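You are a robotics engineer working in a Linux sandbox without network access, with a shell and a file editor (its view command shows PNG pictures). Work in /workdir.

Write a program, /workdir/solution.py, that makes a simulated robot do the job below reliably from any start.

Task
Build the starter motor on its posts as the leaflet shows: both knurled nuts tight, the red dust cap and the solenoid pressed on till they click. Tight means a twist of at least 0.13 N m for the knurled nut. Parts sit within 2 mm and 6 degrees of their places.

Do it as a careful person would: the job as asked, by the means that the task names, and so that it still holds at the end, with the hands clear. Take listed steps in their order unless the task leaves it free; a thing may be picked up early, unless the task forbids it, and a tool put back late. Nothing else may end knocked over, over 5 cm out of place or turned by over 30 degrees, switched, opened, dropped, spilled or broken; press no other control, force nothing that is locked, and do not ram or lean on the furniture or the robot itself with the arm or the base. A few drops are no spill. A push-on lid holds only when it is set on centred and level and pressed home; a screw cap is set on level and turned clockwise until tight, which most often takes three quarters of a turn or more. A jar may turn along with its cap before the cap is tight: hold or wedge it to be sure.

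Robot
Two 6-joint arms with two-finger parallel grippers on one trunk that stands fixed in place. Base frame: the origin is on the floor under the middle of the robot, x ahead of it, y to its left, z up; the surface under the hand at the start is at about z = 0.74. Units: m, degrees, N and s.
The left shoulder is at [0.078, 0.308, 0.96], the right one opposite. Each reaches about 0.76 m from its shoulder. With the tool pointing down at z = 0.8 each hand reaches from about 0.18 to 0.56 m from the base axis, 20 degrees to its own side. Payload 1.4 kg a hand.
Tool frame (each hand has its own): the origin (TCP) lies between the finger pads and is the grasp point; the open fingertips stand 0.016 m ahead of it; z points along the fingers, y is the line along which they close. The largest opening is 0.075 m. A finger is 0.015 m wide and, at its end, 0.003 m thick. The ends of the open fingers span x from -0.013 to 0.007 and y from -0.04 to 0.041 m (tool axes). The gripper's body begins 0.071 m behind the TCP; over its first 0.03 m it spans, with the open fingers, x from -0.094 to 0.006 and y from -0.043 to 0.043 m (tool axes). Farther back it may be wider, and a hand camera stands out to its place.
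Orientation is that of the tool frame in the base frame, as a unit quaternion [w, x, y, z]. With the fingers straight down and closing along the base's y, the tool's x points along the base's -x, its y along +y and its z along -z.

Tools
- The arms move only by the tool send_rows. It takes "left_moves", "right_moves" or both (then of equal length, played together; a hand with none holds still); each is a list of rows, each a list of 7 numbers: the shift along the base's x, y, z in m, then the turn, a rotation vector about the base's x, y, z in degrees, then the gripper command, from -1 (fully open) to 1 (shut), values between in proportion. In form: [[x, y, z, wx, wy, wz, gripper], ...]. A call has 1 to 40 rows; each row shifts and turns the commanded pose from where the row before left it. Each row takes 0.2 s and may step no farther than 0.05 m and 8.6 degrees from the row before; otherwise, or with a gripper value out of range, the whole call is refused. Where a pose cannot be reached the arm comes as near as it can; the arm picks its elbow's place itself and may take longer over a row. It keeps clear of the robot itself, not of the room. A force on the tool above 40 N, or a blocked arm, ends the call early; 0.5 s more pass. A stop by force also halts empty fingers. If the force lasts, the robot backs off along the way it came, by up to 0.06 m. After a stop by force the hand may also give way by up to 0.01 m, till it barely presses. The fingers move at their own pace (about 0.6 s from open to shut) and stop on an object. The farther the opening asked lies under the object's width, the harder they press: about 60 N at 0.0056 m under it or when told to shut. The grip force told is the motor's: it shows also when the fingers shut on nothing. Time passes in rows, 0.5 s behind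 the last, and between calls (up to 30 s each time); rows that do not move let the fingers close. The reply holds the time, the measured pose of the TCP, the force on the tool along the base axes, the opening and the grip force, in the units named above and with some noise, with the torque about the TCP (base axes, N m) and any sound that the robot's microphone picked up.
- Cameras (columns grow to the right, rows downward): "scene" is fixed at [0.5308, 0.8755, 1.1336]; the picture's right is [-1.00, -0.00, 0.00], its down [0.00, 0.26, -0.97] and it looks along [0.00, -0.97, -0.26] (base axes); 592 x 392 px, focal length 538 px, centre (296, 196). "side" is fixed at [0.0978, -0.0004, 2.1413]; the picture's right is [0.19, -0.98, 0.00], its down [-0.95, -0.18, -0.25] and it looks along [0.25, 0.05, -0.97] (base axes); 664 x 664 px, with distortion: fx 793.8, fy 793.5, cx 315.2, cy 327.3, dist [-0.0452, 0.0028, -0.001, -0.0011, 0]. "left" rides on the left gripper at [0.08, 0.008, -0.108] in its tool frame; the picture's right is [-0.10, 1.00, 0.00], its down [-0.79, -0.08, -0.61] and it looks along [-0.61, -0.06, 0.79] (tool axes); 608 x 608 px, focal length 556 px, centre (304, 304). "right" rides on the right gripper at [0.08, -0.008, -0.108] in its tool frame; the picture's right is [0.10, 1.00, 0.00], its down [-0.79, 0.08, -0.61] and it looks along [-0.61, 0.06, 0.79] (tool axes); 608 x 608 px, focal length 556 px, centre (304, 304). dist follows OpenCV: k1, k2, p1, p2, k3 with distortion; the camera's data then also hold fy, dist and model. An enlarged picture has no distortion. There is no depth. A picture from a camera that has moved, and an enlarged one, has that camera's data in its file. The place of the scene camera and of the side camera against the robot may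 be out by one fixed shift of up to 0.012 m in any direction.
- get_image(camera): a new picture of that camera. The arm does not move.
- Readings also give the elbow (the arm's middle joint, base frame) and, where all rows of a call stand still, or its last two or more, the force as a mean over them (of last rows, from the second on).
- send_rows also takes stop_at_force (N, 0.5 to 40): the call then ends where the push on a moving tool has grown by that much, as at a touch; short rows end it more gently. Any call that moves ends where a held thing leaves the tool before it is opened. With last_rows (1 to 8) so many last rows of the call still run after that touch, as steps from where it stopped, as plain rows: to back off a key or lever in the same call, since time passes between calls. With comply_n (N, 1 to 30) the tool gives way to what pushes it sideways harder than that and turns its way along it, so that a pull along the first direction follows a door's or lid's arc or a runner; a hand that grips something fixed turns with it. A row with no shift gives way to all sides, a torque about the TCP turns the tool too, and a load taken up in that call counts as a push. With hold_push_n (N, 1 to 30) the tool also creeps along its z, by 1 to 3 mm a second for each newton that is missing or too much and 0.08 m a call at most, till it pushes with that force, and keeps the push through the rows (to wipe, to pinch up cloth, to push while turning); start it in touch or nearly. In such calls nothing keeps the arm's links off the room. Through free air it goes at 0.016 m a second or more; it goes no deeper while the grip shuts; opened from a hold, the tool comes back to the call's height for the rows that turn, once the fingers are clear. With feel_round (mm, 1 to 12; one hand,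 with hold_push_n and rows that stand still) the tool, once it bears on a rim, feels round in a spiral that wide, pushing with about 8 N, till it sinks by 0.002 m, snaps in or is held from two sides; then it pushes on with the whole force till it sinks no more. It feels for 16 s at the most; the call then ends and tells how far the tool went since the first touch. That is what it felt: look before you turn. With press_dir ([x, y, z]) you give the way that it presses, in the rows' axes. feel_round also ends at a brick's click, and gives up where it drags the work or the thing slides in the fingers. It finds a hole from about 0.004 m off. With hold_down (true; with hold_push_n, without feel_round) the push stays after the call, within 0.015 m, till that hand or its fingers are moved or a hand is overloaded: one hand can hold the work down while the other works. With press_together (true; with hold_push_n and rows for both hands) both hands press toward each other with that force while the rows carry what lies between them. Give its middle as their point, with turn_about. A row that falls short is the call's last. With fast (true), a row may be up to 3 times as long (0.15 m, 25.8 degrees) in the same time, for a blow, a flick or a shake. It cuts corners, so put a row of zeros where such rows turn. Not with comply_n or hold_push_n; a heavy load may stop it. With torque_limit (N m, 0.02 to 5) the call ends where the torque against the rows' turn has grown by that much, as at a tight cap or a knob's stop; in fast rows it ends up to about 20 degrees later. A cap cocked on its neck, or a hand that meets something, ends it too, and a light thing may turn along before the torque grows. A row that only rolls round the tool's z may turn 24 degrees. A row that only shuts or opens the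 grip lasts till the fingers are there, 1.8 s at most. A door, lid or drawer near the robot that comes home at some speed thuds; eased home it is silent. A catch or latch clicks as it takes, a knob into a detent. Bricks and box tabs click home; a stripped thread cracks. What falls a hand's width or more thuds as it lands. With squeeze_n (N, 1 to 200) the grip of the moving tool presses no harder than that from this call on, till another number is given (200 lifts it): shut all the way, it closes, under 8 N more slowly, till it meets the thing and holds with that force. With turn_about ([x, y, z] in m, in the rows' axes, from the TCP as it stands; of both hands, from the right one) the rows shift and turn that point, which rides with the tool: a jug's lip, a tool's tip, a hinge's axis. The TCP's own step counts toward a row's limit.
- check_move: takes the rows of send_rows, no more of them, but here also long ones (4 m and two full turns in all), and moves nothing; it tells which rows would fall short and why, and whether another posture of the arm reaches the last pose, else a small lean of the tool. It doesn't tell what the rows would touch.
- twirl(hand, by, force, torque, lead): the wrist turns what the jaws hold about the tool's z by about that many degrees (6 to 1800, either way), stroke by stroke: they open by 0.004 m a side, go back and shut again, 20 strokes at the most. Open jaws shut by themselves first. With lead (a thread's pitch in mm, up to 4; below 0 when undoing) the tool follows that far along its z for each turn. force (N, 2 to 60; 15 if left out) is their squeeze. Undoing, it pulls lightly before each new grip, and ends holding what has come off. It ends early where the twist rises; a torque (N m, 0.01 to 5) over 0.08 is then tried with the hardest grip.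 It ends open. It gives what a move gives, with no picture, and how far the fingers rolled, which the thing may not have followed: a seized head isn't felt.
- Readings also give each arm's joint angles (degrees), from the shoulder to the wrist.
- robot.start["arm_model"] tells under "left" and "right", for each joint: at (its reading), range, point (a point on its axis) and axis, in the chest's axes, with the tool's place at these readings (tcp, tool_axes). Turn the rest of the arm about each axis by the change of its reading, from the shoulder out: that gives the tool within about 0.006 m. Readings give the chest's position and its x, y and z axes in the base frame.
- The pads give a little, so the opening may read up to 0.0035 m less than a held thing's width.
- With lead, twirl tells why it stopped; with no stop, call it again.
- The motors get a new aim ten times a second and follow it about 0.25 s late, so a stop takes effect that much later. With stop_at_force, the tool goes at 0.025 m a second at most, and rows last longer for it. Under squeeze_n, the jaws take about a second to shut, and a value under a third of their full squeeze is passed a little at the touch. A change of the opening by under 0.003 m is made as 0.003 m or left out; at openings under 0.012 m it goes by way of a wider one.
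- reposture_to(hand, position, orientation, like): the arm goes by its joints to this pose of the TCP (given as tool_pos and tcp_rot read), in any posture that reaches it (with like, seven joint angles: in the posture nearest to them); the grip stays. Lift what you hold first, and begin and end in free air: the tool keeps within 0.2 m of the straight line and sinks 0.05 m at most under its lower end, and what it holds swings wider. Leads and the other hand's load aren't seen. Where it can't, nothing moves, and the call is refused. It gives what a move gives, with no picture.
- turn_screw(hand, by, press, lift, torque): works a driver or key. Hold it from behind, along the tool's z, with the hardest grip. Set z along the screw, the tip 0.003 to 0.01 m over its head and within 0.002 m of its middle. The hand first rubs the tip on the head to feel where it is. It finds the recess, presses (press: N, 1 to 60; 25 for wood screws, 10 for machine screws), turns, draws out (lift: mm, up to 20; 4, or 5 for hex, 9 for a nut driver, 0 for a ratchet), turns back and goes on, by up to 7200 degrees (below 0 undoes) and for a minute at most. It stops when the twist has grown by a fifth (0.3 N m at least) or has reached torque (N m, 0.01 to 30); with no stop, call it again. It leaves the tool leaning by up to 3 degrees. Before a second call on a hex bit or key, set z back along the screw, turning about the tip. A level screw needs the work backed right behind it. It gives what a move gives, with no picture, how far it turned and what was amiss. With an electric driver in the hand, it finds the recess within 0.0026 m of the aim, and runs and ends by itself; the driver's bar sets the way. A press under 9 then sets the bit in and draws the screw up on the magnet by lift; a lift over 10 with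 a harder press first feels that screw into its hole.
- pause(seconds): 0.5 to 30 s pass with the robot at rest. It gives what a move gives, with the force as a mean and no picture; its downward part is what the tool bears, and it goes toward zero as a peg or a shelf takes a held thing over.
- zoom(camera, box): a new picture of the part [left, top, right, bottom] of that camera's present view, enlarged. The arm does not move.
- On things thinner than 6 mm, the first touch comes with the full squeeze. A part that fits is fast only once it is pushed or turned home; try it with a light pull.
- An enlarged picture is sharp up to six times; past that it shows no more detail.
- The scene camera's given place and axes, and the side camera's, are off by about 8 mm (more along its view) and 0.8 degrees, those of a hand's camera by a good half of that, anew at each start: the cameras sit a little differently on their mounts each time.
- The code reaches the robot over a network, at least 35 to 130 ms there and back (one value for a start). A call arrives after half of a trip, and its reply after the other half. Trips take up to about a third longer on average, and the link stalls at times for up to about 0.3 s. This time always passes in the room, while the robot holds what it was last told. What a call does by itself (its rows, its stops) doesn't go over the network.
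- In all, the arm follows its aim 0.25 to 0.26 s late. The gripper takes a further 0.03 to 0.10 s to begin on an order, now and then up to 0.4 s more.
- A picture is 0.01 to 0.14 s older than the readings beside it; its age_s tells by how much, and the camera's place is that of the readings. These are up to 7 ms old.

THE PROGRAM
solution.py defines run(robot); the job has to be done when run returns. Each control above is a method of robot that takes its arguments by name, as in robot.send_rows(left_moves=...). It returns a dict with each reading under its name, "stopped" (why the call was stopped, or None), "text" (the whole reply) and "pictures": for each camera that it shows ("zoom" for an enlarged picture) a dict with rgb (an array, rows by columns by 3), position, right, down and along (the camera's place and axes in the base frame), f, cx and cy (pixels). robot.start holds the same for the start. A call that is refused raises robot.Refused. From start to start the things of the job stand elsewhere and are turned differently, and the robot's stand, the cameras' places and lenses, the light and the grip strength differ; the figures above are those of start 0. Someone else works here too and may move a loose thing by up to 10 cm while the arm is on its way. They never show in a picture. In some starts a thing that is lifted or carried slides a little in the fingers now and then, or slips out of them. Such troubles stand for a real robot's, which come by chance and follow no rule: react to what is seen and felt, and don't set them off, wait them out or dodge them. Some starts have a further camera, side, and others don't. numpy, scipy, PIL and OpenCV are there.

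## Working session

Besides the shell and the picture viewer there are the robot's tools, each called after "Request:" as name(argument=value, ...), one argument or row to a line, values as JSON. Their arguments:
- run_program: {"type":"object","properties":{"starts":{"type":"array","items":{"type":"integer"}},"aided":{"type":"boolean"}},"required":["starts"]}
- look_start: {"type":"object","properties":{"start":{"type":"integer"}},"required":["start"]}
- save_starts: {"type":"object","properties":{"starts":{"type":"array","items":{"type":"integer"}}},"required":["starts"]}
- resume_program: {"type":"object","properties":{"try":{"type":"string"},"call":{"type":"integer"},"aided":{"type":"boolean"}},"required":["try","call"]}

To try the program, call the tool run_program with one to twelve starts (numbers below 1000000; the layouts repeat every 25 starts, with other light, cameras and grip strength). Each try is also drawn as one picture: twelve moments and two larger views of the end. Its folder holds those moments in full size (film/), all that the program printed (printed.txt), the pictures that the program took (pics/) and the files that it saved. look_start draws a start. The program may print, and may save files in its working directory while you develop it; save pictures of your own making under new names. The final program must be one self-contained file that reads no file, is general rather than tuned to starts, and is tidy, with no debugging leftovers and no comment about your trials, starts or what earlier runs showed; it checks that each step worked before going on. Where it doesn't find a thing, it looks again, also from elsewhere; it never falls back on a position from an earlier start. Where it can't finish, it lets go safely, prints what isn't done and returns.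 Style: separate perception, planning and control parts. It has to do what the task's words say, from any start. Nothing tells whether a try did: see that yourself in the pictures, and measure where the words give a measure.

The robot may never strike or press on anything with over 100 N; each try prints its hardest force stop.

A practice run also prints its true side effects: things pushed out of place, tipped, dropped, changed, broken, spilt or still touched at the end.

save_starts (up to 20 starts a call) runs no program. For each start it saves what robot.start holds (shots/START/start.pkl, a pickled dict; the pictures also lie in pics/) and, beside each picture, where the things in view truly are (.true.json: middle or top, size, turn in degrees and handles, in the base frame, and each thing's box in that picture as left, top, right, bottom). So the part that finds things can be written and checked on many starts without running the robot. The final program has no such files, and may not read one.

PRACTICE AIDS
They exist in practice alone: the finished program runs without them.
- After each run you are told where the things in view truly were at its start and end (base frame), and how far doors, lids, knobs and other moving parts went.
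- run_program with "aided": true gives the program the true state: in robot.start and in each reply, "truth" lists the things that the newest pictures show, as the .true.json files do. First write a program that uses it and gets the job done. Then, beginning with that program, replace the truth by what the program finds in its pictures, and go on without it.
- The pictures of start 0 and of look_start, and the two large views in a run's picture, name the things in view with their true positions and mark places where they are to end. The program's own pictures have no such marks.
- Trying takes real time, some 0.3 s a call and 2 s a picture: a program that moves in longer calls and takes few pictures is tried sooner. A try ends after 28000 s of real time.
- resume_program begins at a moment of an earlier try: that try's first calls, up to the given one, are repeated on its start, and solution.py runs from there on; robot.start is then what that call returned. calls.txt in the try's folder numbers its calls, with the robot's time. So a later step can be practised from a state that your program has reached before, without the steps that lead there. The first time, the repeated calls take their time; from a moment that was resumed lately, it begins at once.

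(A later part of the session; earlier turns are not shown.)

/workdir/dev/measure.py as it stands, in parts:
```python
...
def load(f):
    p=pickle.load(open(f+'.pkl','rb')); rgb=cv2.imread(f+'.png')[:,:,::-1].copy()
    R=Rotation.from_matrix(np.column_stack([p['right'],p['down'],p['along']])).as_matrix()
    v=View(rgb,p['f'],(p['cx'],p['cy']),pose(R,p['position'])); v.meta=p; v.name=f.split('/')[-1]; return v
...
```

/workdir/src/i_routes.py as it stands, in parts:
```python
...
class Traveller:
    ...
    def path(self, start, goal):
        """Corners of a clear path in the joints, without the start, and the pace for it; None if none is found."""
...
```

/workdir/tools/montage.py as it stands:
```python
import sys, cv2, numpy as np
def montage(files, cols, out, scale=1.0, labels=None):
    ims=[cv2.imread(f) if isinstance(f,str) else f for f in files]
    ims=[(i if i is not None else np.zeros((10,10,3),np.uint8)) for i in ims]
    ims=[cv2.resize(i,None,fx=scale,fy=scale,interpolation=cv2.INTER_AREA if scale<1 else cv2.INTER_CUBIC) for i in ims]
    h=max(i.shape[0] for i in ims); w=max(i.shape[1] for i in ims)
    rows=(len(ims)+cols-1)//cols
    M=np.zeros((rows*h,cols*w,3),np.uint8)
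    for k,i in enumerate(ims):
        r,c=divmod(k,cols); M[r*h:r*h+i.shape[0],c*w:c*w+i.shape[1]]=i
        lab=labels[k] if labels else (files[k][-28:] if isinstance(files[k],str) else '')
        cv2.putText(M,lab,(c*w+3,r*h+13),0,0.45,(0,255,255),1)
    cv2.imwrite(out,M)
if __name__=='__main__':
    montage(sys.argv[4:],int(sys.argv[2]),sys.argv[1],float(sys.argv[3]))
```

```bash
cd /workdir && sed -n 62,166p src/h_grasps.py; python3 - <<'E'
import sys; sys.path[:0]=['/workdir/src','/workdir/dev']
import pickle, numpy as np
L=pickle.load(open('/workdir/runs/054_start6/log.pkl','rb'))
for e in L:
    if 350<=e['n']<=357 or 292<=e['n']<=303:
        r=e['reply']; kw=e['kw']
        mv=np.array(kw.get('left_moves') or [[0]*7])
        print(e['n'],e['call'],round(r['t'],1),len(mv),np.round(mv[:,:3].sum(0)*1000,1),{k:v for k,v in kw.items() if 'moves' not in k},r['left_tool_pos'],r['left_width'],r['left_grasp_force'],r.get('stopped'), r.get('sound'))
E
```

```text
    turns, tilt, aside, depth, height = aims.T
    tools = np.tile(np.eye(4), (len(aims), 1, 1))
    axes = Rotation.from_rotvec(hold.skew, degrees=True) * Rotation.from_euler("ZY", np.c_[turns, 180 - tilt], degrees=True)
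    tools[:, :3, :3] = axes.as_matrix()
    points = spins(turns)[:, :3, :2] @ hold.at + np.outer(height, EZ)
    tools[:, :3, 3] = (points - axes.apply(np.c_[aside, 0 * aside, 16 - depth])) * MM
    return tools


def skew_slack(hold):
    """How much farther apart the pads may bear for closing askew. A round hold is the same from all round its axis."""
    if hold.turns:
        return math.radians(np.linalg.norm(hold.skew)) * PAD_LENGTH
    return math.radians(np.linalg.norm(hold.skew[:2])) * min((hold.z1 - hold.z0) * MM, PAD_LENGTH)


def pad_contact(hold, aims):
    """Length (mm) and middle height of the line along which the pads touch a hold, allowing for a small miss."""
    _, tilt, aside, depth, height = aims.T[..., None]
    heights, lengths = np.arange(hold.z0 + 0.25, hold.z1, 0.5), []
    sin, cos = np.sin(np.radians(tilt)), np.cos(np.radians(tilt))
    for miss in (-1.5, 1.5, 0):
        x, z = aside - miss * cos - (heights - height) * sin, 16 - depth + miss * sin - (heights - height) * cos
        front, back = (np.interp(z, FINGER_SECTIONS[::-1, 0], FINGER_SECTIONS[::-1, k]) for k in (1, 2))
        touching = (np.abs(z) < 16) & (x < front) & (x > np.maximum(back, -12))
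        lengths.append(0.5 * touching.sum(1))
    return np.min(lengths, 0), touching @ heights / np.maximum(touching.sum(1), 1)


# A way to hold a part: the tool's pose in the part's frame, its cost, the width and the height at which the pads bear,
# the tool's tilt, whether only the corners of the fingers hold, and how much narrower the grip may turn out.
Grip = namedtuple("Grip", "tool cost width contact tilt shallow slack", defaults=(0.0,))


def least_contact(kind, hold):
    return min(1.2 if kind is PLANET else 3.5 if kind.grams > 12 else 2.5, hold.z1 - hold.z0 - 0.8)


def grips_at(kind, hold, aims, least):
    """The grips for those of some aims at a hold that give a least length (mm) of contact."""
    length, height = pad_contact(hold, aims)
    tools, width = aimed_tools(hold, aims), hold.width * MM + skew_slack(hold)
    part = Obstacles([(kind.shape, np.eye(4))])

    def clear(rows, *misses):
        for miss in misses:
            if rows.any():
                rows[rows] = part.clearance(raised(tools[rows], EZ * miss * MM), width + 2 * MM, width + 4 * MM, enough=MM) > 0.3 * MM
        return rows

    good = clear(length >= least, 0)
    forgiving = clear(good.copy(), -1.2, 1.2)
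    _, tilt, _, depth, _ = aims.T
    cost = (1 + kind.grams / 140) * (2 / np.maximum(length, 1) - 0.08) + 0.15 * (depth < 10) + 0.5 * ~forgiving
    cost += 0.4 * bool(hold.at[1] and not hold.turns) + 0.03 * np.linalg.norm(hold.skew)
    return [Grip(tools[k], cost[k], width, height[k] * MM, tilt[k], depth[k] == 0, skew_slack(hold)) for k in np.flatnonzero(good)]


class Grips:
    """Some grips on a kind of part, as arrays. Each makes a group with those that differ only by the part's symmetry."""

    def __init__(self, kind, grips, taken=False):
        motions, self.taken = symmetries(kind), taken
        self.listed, self.groups, self.group = grips, len(grips), np.repeat(np.arange(len(grips)), len(motions))
        tools, self.cost, self.width, self.contact, self.tilt, self.shallow, slack = (np.array(column)[self.group] for column in zip(*grips))
        self.tools, self.shut = np.tile(motions, (len(grips), 1, 1)) @ tools, self.width - slack


@functools.lru_cache(2)
def grips_of(kind):
    return Grips(kind, [grip for hold in kind.holds for grip in grips_at(kind, hold, usual_aims(kind, hold), least_contact(kind, hold))])


class Load(Thing):
    """A part in a hand: its pose in the tool frame, and the grip that it was taken with."""

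    def __init__(self, kind, T, grip):
        super().__init__(kind, T)
        self.grip, self.width = grip, grip.width

    def grips(self):
        """The grip as it is now."""
        return Grips(self.kind, [self.grip._replace(tool=inv(self.T), cost=0.0)], taken=True)


def raised(tools, by):
    tools = np.array(tools)
    tools[..., :3, 3] += by
    return tools


def raised_along(tool, shifts):
    return raised(np.tile(tool, (len(shifts), 1, 1)), shifts)


def comes_from_above(tools):
    return (np.abs(tools[:, 2, 1]) < 0.55) & (tools[:, 2, 2] < 0.2)


def reach_cost(hand, tools):
    """How awkward tool poses are for an arm; infinite where it can't take them."""
    q, margin = solve_joints(hand, tools)
    cost = 2.0 / np.maximum(margin, 1) + 0.3 * (np.abs(q[:, 4] - 90) / 60) ** 2 + 0.1 * (q[:, 5] / 100) ** 2
    cost += (np.maximum(55 - q[:, 2], 0) / 16) ** 2
    room = trunk_gap(hand, tools)
292 send_rows 490.5 2 [-0.5  0.1 28.2] {} [0.3454, 0.2244, 0.8125] 0.0138 22.3 None None
293 send_rows 496.9 28 [  74.4 -111.    65.6] {} [0.4259, 0.113, 0.8892] 0.0137 21.7 None None
294 send_rows 498.5 5 [ -3.1  -0.5 -28.4] {} [0.4234, 0.113, 0.8598] 0.0137 21.5 None None
295 send_rows 500.3 1 [0 0 0] {} [0.4232, 0.113, 0.8597] 0.0138 21.9 None NoneTraceback (most recent call last):
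  File "<stdin>", line 8, in <module>
KeyError: 't'
```

```bash
cd /workdir && cat > t_log.py <<'E'
import sys; sys.path[:0]=['/workdir/src','/workdir/dev']
import pickle, numpy as np
def show(run, a, b, hand):
    L=pickle.load(open(f'/workdir/runs/{run}/log.pkl','rb'))
    for e in L:
        r=e['reply']; kw=e['kw']
        if a<=e['n']<=b and 't' in r:
            mv=np.array(kw.get(hand+'_moves') or [[0]*7])
            print(e['n'],e['call'],round(r['t'],1),len(mv),np.round(mv[:,:3].sum(0)*1000,1),{k:v for k,v in kw.items() if 'moves' not in k and k not in('position','orientation','like')},r[hand+'_tool_pos'],r[hand+'_width'],r[hand+'_grasp_force'],r[hand+'_wrist_force'],r.get('stopped'), r.get('sound'))
if __name__=='__main__': show(sys.argv[1],int(sys.argv[2]),int(sys.argv[3]),sys.argv[4])
E
python3 t_log.py 054_start6 295 306 left; python3 t_log.py 054_start6 350 357 left; grep -h -A12 "kind planet gear hand" runs/0[345]*/notes.txt | grep "shut width" | awk '{print $5}' | sort | uniq -c
```

```text
295 send_rows 500.3 1 [0 0 0] {} [0.4232, 0.113, 0.8597] 0.0138 21.9 [0.1, -0.4, 1.9] None None
298 send_rows 502.6 3 [ 0.5 -0.7 -6.8] {} [0.4215, 0.1117, 0.8519] 0.0138 21.0 [-1.0, 0.8, 0.3] None None
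301 send_rows 504.1 2 [-1.2  0.4 -4.3] {} [0.422, 0.1121, 0.8484] 0.01 0.1 [-0.1, -0.1, 1.1] stopped in row 2 (left hand): the held thing left the tool; the commanded pose is now the measured one None
302 send_rows 505.3 2 [0. 0. 0.] {} [0.4221, 0.1123, 0.8488] 0.0203 0.0 [-0.2, 0.8, -0.3] None None
303 send_rows 506.5 3 [ 2.7  3.  19.5] {} [0.4213, 0.1146, 0.8598] 0.0203 0.0 [-0.1, 0.6, -1.6] None None
304 send_rows 508.1 5 [ 1.   0.9 28.1] {} [0.4237, 0.1152, 0.8895] 0.0203 0.0 [-0.4, -1.0, -1.3] None None
305 send_rows 512.2 1 [0 0 0] {} [0.424, 0.1153, 0.8898] 0.0203 0.0 [0.1, -0.4, -2.0] None None
306 reposture_to 513.1 1 [0 0 0] {'hand': 'left'} [0.4242, 0.1145, 0.8897] 0.0203 0.1 [-0.3, 0.0, -0.5] None None
350 send_rows 592.0 2 [ 0.9 -0.3  1.5] {} [0.3482, 0.2228, 0.7739] 0.0338 0.0 [1.1, 0.0, -1.0] None None
351 send_rows 593.0 2 [ 0.3 -0.2  0.6] {} [0.3485, 0.2228, 0.7743] 0.0338 0.1 [1.0, -1.6, -1.3] None None
352 send_rows 595.0 2 [-0.1  0.2 -0.9] {'squeeze_n': 25} [0.3487, 0.2229, 0.7743] 0.0139 20.2 [-0.4, -0.7, -0.4] None None
353 send_rows 596.0 2 [ 1.3 -0.4 11.3] {} [0.3509, 0.2222, 0.7839] 0.0139 20.8 [1.1, 0.6, -1.9] None None
354 send_rows 597.0 2 [ 0.   2.1 28.2] {} [0.3499, 0.2235, 0.8122] 0.0139 20.2 [1.8, -1.2, -2.2] None None
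355 send_rows 603.5 31 [  71.7 -125.9   66.9] {} [0.4285, 0.0963, 0.9139] 0.0097 0.0 [0.0, -0.5, 2.3] stopped in row 29 (left hand): the held thing left the tool; the commanded pose is now the measured one None
356 send_rows 604.7 2 [0. 0. 0.] {} [0.4288, 0.0959, 0.9144] 0.0198 0.0 [-0.3, -1.0, 0.3] None None
357 send_rows 608.1 1 [0 0 0] {} [0.4288, 0.0959, 0.9144] 0.0198 0.0 [0.0, 0.4, -0.2] None None
      7 0.0
      1 0.0134
      2 0.0135
     20 0.0136
     18 0.0137
     43 0.0138
     57 0.0139
     13 0.014
      3 0.0141
      3 0.0142
      5 0.0143
      8 0.0144
     15 0.0145
     39 0.0146
     22 0.0147
     24 0.0148
      7 0.0149
      3 0.015
      1 0.0423
```

```bash
cd /workdir && cat runs/054_start99/printed.txt | head; grep -v "candidate\|still there" runs/054_start99/notes.txt | cut -c1-220 | sed -n 1,90p
```

```text
Trying again, since the grip has missed the shift fork.
Trying again, since the shift fork is not where it was.
Trying again, since the shift fork can't be gripped where it seems to lie.
Trying again, since the shift fork can't be gripped where it seems to lie.
Trying again, since the shift fork can't be gripped where it seems to lie.
Trying again, since the shift fork can't be gripped where it seems to lie.
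Trying again, since the shift fork can't be gripped where it seems to lie.
Trying again, since the shift fork can't be gripped where it seems to lie.
  1 6.2 housing hand left score [0.74] n [1427] moved [ -9.99  20.79 -13.29   3.57   3.06  -3.77]
  2 11.3 housing hand left score [0.75] n [1671] moved [-0.66  0.05 -2.4   0.75  0.19  0.01]
  3 14.4 housing hand left score [0.77] n [1428] moved [ 0.25 -0.18 -0.39  0.25  0.07  0.15]
  4 14.4 board hand left score [0.78] n [71] moved [ 0.03 -0.09  0.13  0.06  0.22  0.14]
  5 14.4 board hand left score [0.86] n [90] moved [-0.19 -0.68 -0.35  0.1  -0.13 -0.1 ]
  6 14.4 board hand left score [0.83] n [90] moved [ 0.42 -0.49 -0.55  0.17  0.11  0.08]
  7 21.4 housing hand right score [0.78] n [1447] moved [-22.05   5.35  -1.03   2.59   1.98  -1.4 ]
  8 25.4 housing hand right score [0.8] n [1620] moved [-1.    1.27 -1.06 -0.09 -0.39  0.09]
  9 28.2 housing hand right score [0.79] n [1481] moved [-0.11 -0.12 -0.11  0.02  0.06 -0.01]
 10 28.2 board hand right score [0.64] n [67] moved [ 0.61 -0.59  0.09  0.05  0.08 -0.15]
 11 28.2 board hand right score [0.88] n [112] moved [-0.08  0.55 -0.58 -0.09 -0.18  0.07]
 12 28.2 board hand right score [0.74] n [92] moved [ 0.24  0.88 -0.19 -0.07  0.06 -0.03]
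 13 31.1 board hand right score [0.91] n [174] moved [ 1.71 -1.05  3.47 -0.3   0.18  0.22]
 14 34.1 housing hand right score [0.76] n [672] moved [-0.84  0.22 -1.98 -0.05  0.25 -0.11]
 15 34.1 board hand right score [0.78] n [170] moved [-0.58 -0.42 -0.03  0.01  0.24 -0.02]
 16 37.1 housing hand right score [0.79] n [1587] moved [-1.84  3.88  0.15  0.04 -0.04  0.4 ]
 17 37.1 board hand right score [0.77] n [123] moved [-1.33  3.24  0.2  -0.01 -0.12  0.26]
 18 40.1 housing hand right score [0.76] n [1431] moved [ 0.92  0.07 -3.17 -0.66 -0.08 -0.15]
 19 40.1 board hand right score [0.88] n [249] moved [ 0.69 -0.6  -0.59 -0.09 -0.08 -0.06]
 20 43.1 board hand right score [0.76] n [61] moved [-0.37 -1.67 -0.96 -0.12  0.21 -0.07]
 21 48.7 board hand left score [0.67] n [163] moved [-2.86 -0.64  0.84  0.08  0.03 -0.14]
 22 52.2 board hand left score [0.66] n [65] moved [ 1.27  1.57 -0.15  0.09  0.12 -0.06]
 23 54.8 board hand left score [0.79] n [47] moved [-1.26 -0.99  0.45 -0.01  0.   -0.05]
 24 57.3 board hand left score [0.6] n [106] moved [ 0.51 -0.47  0.63  0.16  0.05 -0.2 ]
 25 65.3 housing hand right score [0.83] n [1640] moved [-0.63  1.51 -0.6   0.04 -0.06  0.1 ]
 26 65.3 board hand right score [0.81] n [107] moved [-0.4   1.47 -0.45  0.01 -0.03  0.11]
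 27 68.7 housing hand right score [0.76] n [1399] moved [ 0.5   0.79 -0.97 -0.18  0.14  0.16]
 28 68.7 board hand right score [0.85] n [232] moved [-0.1   0.07  0.21 -0.14  0.15 -0.  ]
 29 71.4 board hand right score [0.98] n [116] moved [ 0.65 -1.66 -0.71  0.01 -0.01 -0.17]
 30 75.0 housing hand right score [0.81] n [1676] moved [-0.21  0.66 -0.59 -0.15  0.    0.05]
 31 75.0 board hand right score [0.85] n [118] moved [ 0.02  0.11 -0.61 -0.02 -0.01  0.06]
 58 75.0 found missing ['solenoid'] doubtful []
 60 117.7 found missing [] doubtful []
 61 117.7 found missing [] doubtful []
FOUND field frame 0.74 [656 150 791] t0, dust cap 0.82 [ 334 -113  745] t0, armature 0.70 [530 251 790] t0, ring gear 0.82 [372 171 761] t0, brush plate 0.75 [513  37 758] t0, gear cover plate 0.87 [ 389 -213  757] t0, p
STEP s0 call 52 t 118 real 204 in calls 74 cpu 55 MB 379
 62 117.7 == kind pinion drive hand right cost 3.3 tilt 60.0 lift 0.009000000000000001 direct True
 63 130.7 locate score [0.85] n [321] moved [-1.23  1.54  0.95  0.25 -0.2   0.42] paint 0.64
 64 134.5 at grip miss [ 0.26 -0.43 -0.57  0.02 -0.01  0.05]
 65 136.2 shut width 0.0211 miss [-0.12 -0.27 -0.88  0.03  0.09  0.09]
 66 137.2 lifted lag 3.071933263592941 strain [-0.19 -0.33 -0.1   0.28 -0.36 -0.37]
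 67 138.4 lifted lag 2.370041686067914 strain [ 0.06 -0.31 -0.23  0.61  0.03 -0.26]
 68 158.2 load score [0.81 0.83] n [212 228] anchors [0.79 0.71] moved [ 0.09 -0.96 -0.15 -0.24 -0.18  0.07]
 69 158.2 miss miss [ 0.97  3.84 -5.7   0.74 -0.16  0.22] foot [ 0.04 -3.56 48.7 ]
 70 159.8 load score [0.78 0.85] n [172 260] anchors [0.77 0.72] moved [-0.1  -0.02 -0.09  0.16  0.24 -0.07]
 71 159.8 miss miss [-0.67  0.4   0.24 -0.48 -0.12  0.1 ] foot [ 1.66 -0.11 42.76]
 72 161.2 swing foot [-0.28 -0.63 36.6 ] strain [ 0.02 -0.02 -0.52  0.61 -0.14 -0.12]
 73 162.8 down foot [ 0.48 -0.49 19.54] strain [ 0.14 -0.05 -0.18  0.43  0.15 -0.21]
 74 164.9 after score [0.74 0.74] n [ 88 175] moved [ 0.21  0.15  0.57  0.28  0.1  -0.  ] anchors [0.81 0.71] paint 0.91
STEP s1 call 76 t 165 real 263 in calls 126 cpu 61 MB 380
 75 164.9 == kind shift fork hand left cost 5.2 tilt 76.35357970942277 lift 0.0 direct False
 76 192.0 locate score [0.56] n [164] moved [ 2.39 -0.28  0.18 -0.3   0.23 -1.2 ] paint 0.63
 77 194.7 at grip miss [-0.1   0.41 -0.14  0.07 -0.33  0.5 ]
 78 196.9 shut width 0.0 miss [ 0.96 -0.36  2.15 -0.03 -0.4   0.42]
 79 199.2 TROUBLE trouble the grip has missed the shift fork
 80 199.2 == kind shift fork hand left cost 6.3 tilt 75.64272177393943 lift 0.0 direct False
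 81 219.5 locate score [0.24] n [121] moved [ 1.03 -1.48  0.17 -1.87 -1.3   2.4 ] paint 0.04
 82 219.5 TROUBLE trouble the shift fork is not where it was
 85 243.4 found missing [] doubtful []
 86 243.4 found missing [] doubtful []
 87 243.4 found missing [] doubtful []
FOUND shift fork 0.93 [799 159 748] t105
 88 243.4 TROUBLE trouble the shift fork can't be gripped where it seems to lie
 92 294.0 found missing [] doubtful [('shift fork', np.float64(0.49))]
 94 302.9 found missing [] doubtful []
 95 302.9 found missing [] doubtful []
FOUND shift fork 0.63 [730  55 747] t0
 96 302.9 TROUBLE trouble the shift fork can't be gripped where it seems to lie
 99 352.5 found missing [] doubtful []
100 352.5 found missing [] doubtful []
101 352.5 found missing [] doubtful []
FOUND shift fork 0.63 [730  56 747] t0
102 352.5 TROUBLE trouble the shift fork can't be gripped where it seems to lie
107 403.2 found missing [] doubtful [('shift fork', np.float64(0.57))]
113 411.7 found missing [] doubtful []
114 411.7 found missing [] doubtful []
FOUND shift fork 0.62 [728  54 747] t0
115 411.7 TROUBLE trouble the shift fork can't be gripped where it seems to lie
118 463.0 found missing [] doubtful []
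119 463.0 found missing [] doubtful []
120 463.0 found missing [] doubtful []
FOUND shift fork 0.63 [730  53 747] t0
121 463.0 TROUBLE trouble the shift fork can't be gripped where it seems to lie
126 514.2 found missing [] doubtful [('shift fork', np.float64(0.6))]
132 521.6 found missing [] doubtful []
133 521.6 found missing [] doubtful []
FOUND shift fork 0.62 [730  54 747] t0
134 521.6 TROUBLE trouble the shift fork can't be gripped where it seems to lie
GAVE UP the shift fork could not be put in its place ['fit the shift fork']
STEP end call 169 t 555 real 989 in calls 375 cpu 513 MB 381
```

```bash
cd /workdir && python3 t_log.py 054_start99 77 100 left | cut -c1-230; grep -o "shift fork [0-9.]* \[[^]]*\] t[0-9]*" runs/054_start99/notes.txt | head -2; ls runs/054_start99/pics | sed -n 20,50p | tr '\n' ' '; python3 tools/montage.py /tmp/m99.png 2 1.0 runs/054_start99/n/076_locate.jpg runs/054_start99/n/081_locate.jpg
```

```text
77 send_rows 188.2 1 [0 0 0] {} [0.3528, 0.0432, 0.905] 0.0749 0.1 [-0.6, 0.2, 0.9] None None
78 send_rows 189.2 1 [0. 0. 0.] {} [0.3524, 0.0431, 0.9049] 0.0461 0.0 [-1.2, 0.2, 0.5] None None
79 send_rows 192.0 11 [ 311.2   16.4 -114.3] {} [0.6641, 0.0603, 0.7933] 0.0461 0.2 [-7.5, 3.7, 1.0] None None
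81 send_rows 193.6 4 [  3.9   4.4 -25. ] {} [0.6694, 0.0671, 0.7712] 0.0461 0.0 [-3.4, 0.8, 2.2] None None
82 send_rows 194.7 3 [-1.2 -0.7 -6.2] {} [0.6683, 0.066, 0.7631] 0.0461 0.1 [-3.8, 1.5, 2.2] None None
83 send_rows 196.9 2 [-0.9 -0.5  1.7] {'squeeze_n': 40} [0.6669, 0.0663, 0.7609] 0.0 30.2 [-3.6, 1.5, 0.5] None None
84 send_rows 198.1 2 [0. 0. 0.] {} [0.6669, 0.0663, 0.7608] 0.0454 0.1 [0.4, -0.3, 0.1] None None
85 send_rows 199.2 3 [-0.7 -7.8 35.8] {} [0.665, 0.0617, 0.7813] 0.0454 0.1 [9.5, -4.2, -3.0] None None
86 send_rows 219.5 3 [-0.1  0.   2.1] {} [0.6667, 0.0607, 0.793] 0.0454 0.1 [-3.3, 2.1, -1.4] None None
88 send_rows 220.7 2 [0. 0. 0.] {} [0.6668, 0.0607, 0.7932] 0.0454 0.0 [-2.7, 2.3, -0.8] None None
89 send_rows 222.5 6 [ 18.2  -9.  177.5] {} [0.6829, 0.0474, 0.9621] 0.0454 0.0 [-1.4, 0.7, -1.9] None None
90 send_rows 226.9 19 [-397.6  368.2   64.7] {} [0.2908, 0.4237, 1.0368] 0.0454 0.1 [1.7, 0.5, 2.2] None None
91 send_rows 228.2 1 [0 0 0] {} [0.2908, 0.4237, 1.0368] 0.0454 0.0 [2.0, 1.2, 1.1] None None
92 send_rows 232.5 1 [0 0 0] {} [0.2907, 0.4237, 1.0367] 0.0454 0.0 [2.4, 0.0, 2.3] None None
95 send_rows 234.7 1 [0 0 0] {} [0.2906, 0.4236, 1.0366] 0.0454 0.1 [2.5, 0.4, 0.8] None None
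97 send_rows 240.4 1 [0 0 0] {} [0.2904, 0.4235, 1.0366] 0.0454 0.0 [1.8, 0.0, 1.1] None None
99 send_rows 243.4 1 [0 0 0] {} [0.2903, 0.4235, 1.0365] 0.0454 0.0 [1.4, 1.4, 1.8] None None
shift fork 0.72 [671  57 756] t31
shift fork 0.93 [799 159 748] t105
018_right.png 021_right.json 021_right.png 023_right.json 023_right.png 026_right.json 026_right.png 028_right.json 028_right.png 031_right.json 031_right.png 035_left.json 035_left.png 037_left.json 037_left.png 040_left.json 040_left.png 042_left.json 042_left.png 046_right.json 046_right.png 049_right.json 049_right.png 051_right.json 051_right.png 054_right.json 054_right.png 057_right.json 057_right.png 059_right.json 059_right.png 
```

View /tmp/m99.png

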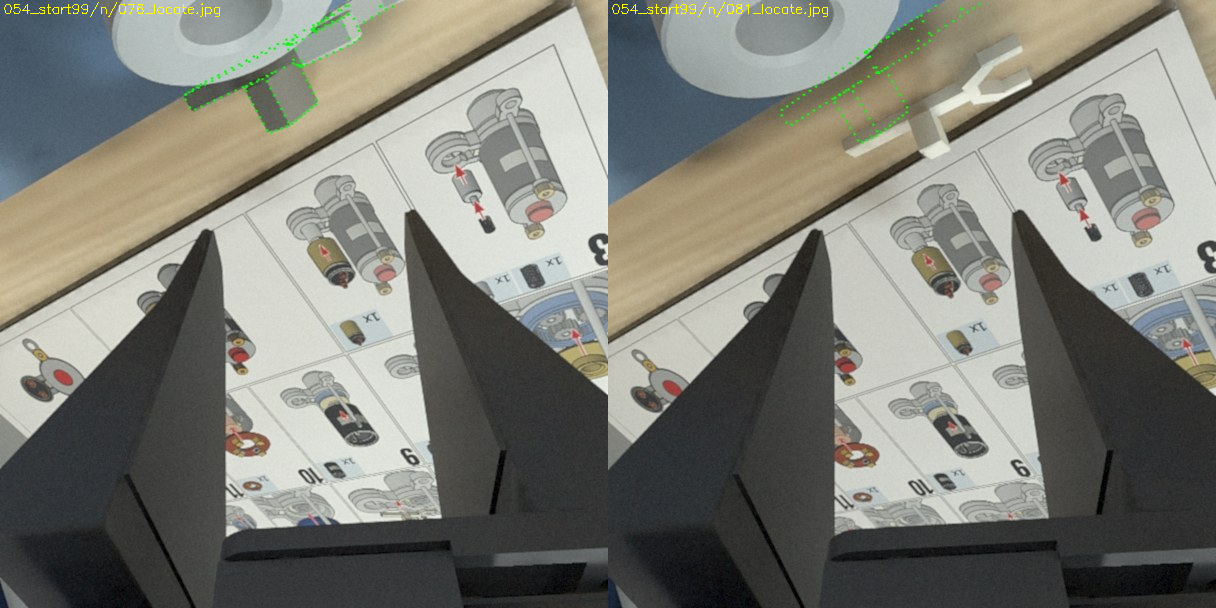

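```bash
cd /workdir && cat runs/054_start4/printed.txt | head; grep -v "candidate\|still there" runs/054_start4/notes.txt | cut -c1-200 | awk '/kind brush plate hand/{f=1} f' | head -50; echo; cat runs/054_start9/printed.txt | head; grep -v "candidate\|still there" runs/054_start9/notes.txt | cut -c1-200 | awk '/kind end bracket hand/{f=1} f' | head -50
```

```text
Trying again, since the planet gear lies too deep in the hand.
Trying again, since the grip has missed the brush plate.
Trying again, since the brush plate is not where it was.
Trying again, since the brush plate can't be found.
Trying again, since the brush plate can't be found.
Trying again, since the brush plate can't be found.
Trying again, since the brush plate can't be found.
Trying again, since the brush plate can't be found.
385 1101.4 == kind brush plate hand right cost 5.7 tilt -120.0 lift 0.0 direct False
386 1114.0 locate score [0.74] n [449] moved [ 2.03 -1.43  0.59  0.14 -0.2  -1.26] paint 0.53
387 1116.8 at grip miss [ 1.07 -0.27 -0.92  0.3  -0.07 -0.22]
388 1119.5 shut width 0.0 miss [-1.34 -2.22 -4.5  -0.7   0.45  0.29]
389 1127.5 TROUBLE trouble the grip has missed the brush plate
390 1127.5 == kind brush plate hand left cost 3.6 tilt -130.0 lift 0.0 direct False
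391 1137.1 locate score [0.05] n [430] moved [ 3.58 -3.39  0.39  0.97  0.18 -0.99] paint 0.0
392 1137.1 TROUBLE trouble the brush plate is not where it was
395 1156.5 found missing ['brush plate'] doubtful []
396 1164.4 found missing ['brush plate'] doubtful []
397 1171.0 found missing ['brush plate'] doubtful []
FOUND 
408 1207.6 found missing ['brush plate'] doubtful [('solenoid plunger', np.float64(0.34))]
415 1231.2 found missing ['brush plate'] doubtful [('solenoid plunger', np.float64(0.38))]
422 1251.4 found missing ['brush plate'] doubtful []
FOUND solenoid plunger 0.43 [223 413 754] t85
423 1251.4 TROUBLE trouble the brush plate can't be found
426 1270.6 found missing ['brush plate'] doubtful []
427 1282.0 found missing ['brush plate'] doubtful []
428 1292.8 found missing ['brush plate'] doubtful []
FOUND 
436 1327.0 found missing ['brush plate'] doubtful []
437 1337.7 found missing ['brush plate'] doubtful []
438 1350.9 found missing ['brush plate'] doubtful []
FOUND 
439 1350.9 TROUBLE trouble the brush plate can't be found
442 1367.9 found missing ['brush plate'] doubtful []
443 1376.1 found missing ['brush plate'] doubtful []
444 1383.8 found missing ['brush plate'] doubtful []
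FOUND 
453 1418.8 found missing ['brush plate'] doubtful []
454 1432.0 found missing ['brush plate'] doubtful []
455 1442.9 found missing ['brush plate'] doubtful []
FOUND solenoid plunger 0.78 [ 256 -125  763] t0
456 1442.9 TROUBLE trouble the brush plate can't be found
459 1458.8 found missing ['brush plate'] doubtful []
460 1466.9 found missing ['brush plate'] doubtful []
461 1476.2 found missing ['brush plate'] doubtful []
FOUND 
469 1510.2 found missing ['brush plate'] doubtful []
470 1520.4 found missing ['brush plate'] doubtful []
471 1537.6 found missing ['brush plate'] doubtful []
FOUND 
472 1537.6 TROUBLE trouble the brush plate can't be found
475 1553.2 found missing ['brush plate'] doubtful []
476 1563.3 found missing ['brush plate'] doubtful []
477 1571.2 found missing ['brush plate'] doubtful []
FOUND 
485 1600.6 found missing ['brush plate'] doubtful []
486 1613.9 found missing ['brush plate'] doubtful []

Trying again, since the pinion drive has left the hand.
Trying again, since the planet gear has left the hand.
Trying again, since the end bracket can't be found.
Trying again, since the end bracket can't be found.
Trying again, since the end bracket can't be found.
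Trying again, since the end bracket can't be found.
Trying again, since the end bracket can't be found.
Trying again, since the end bracket can't be found.
```

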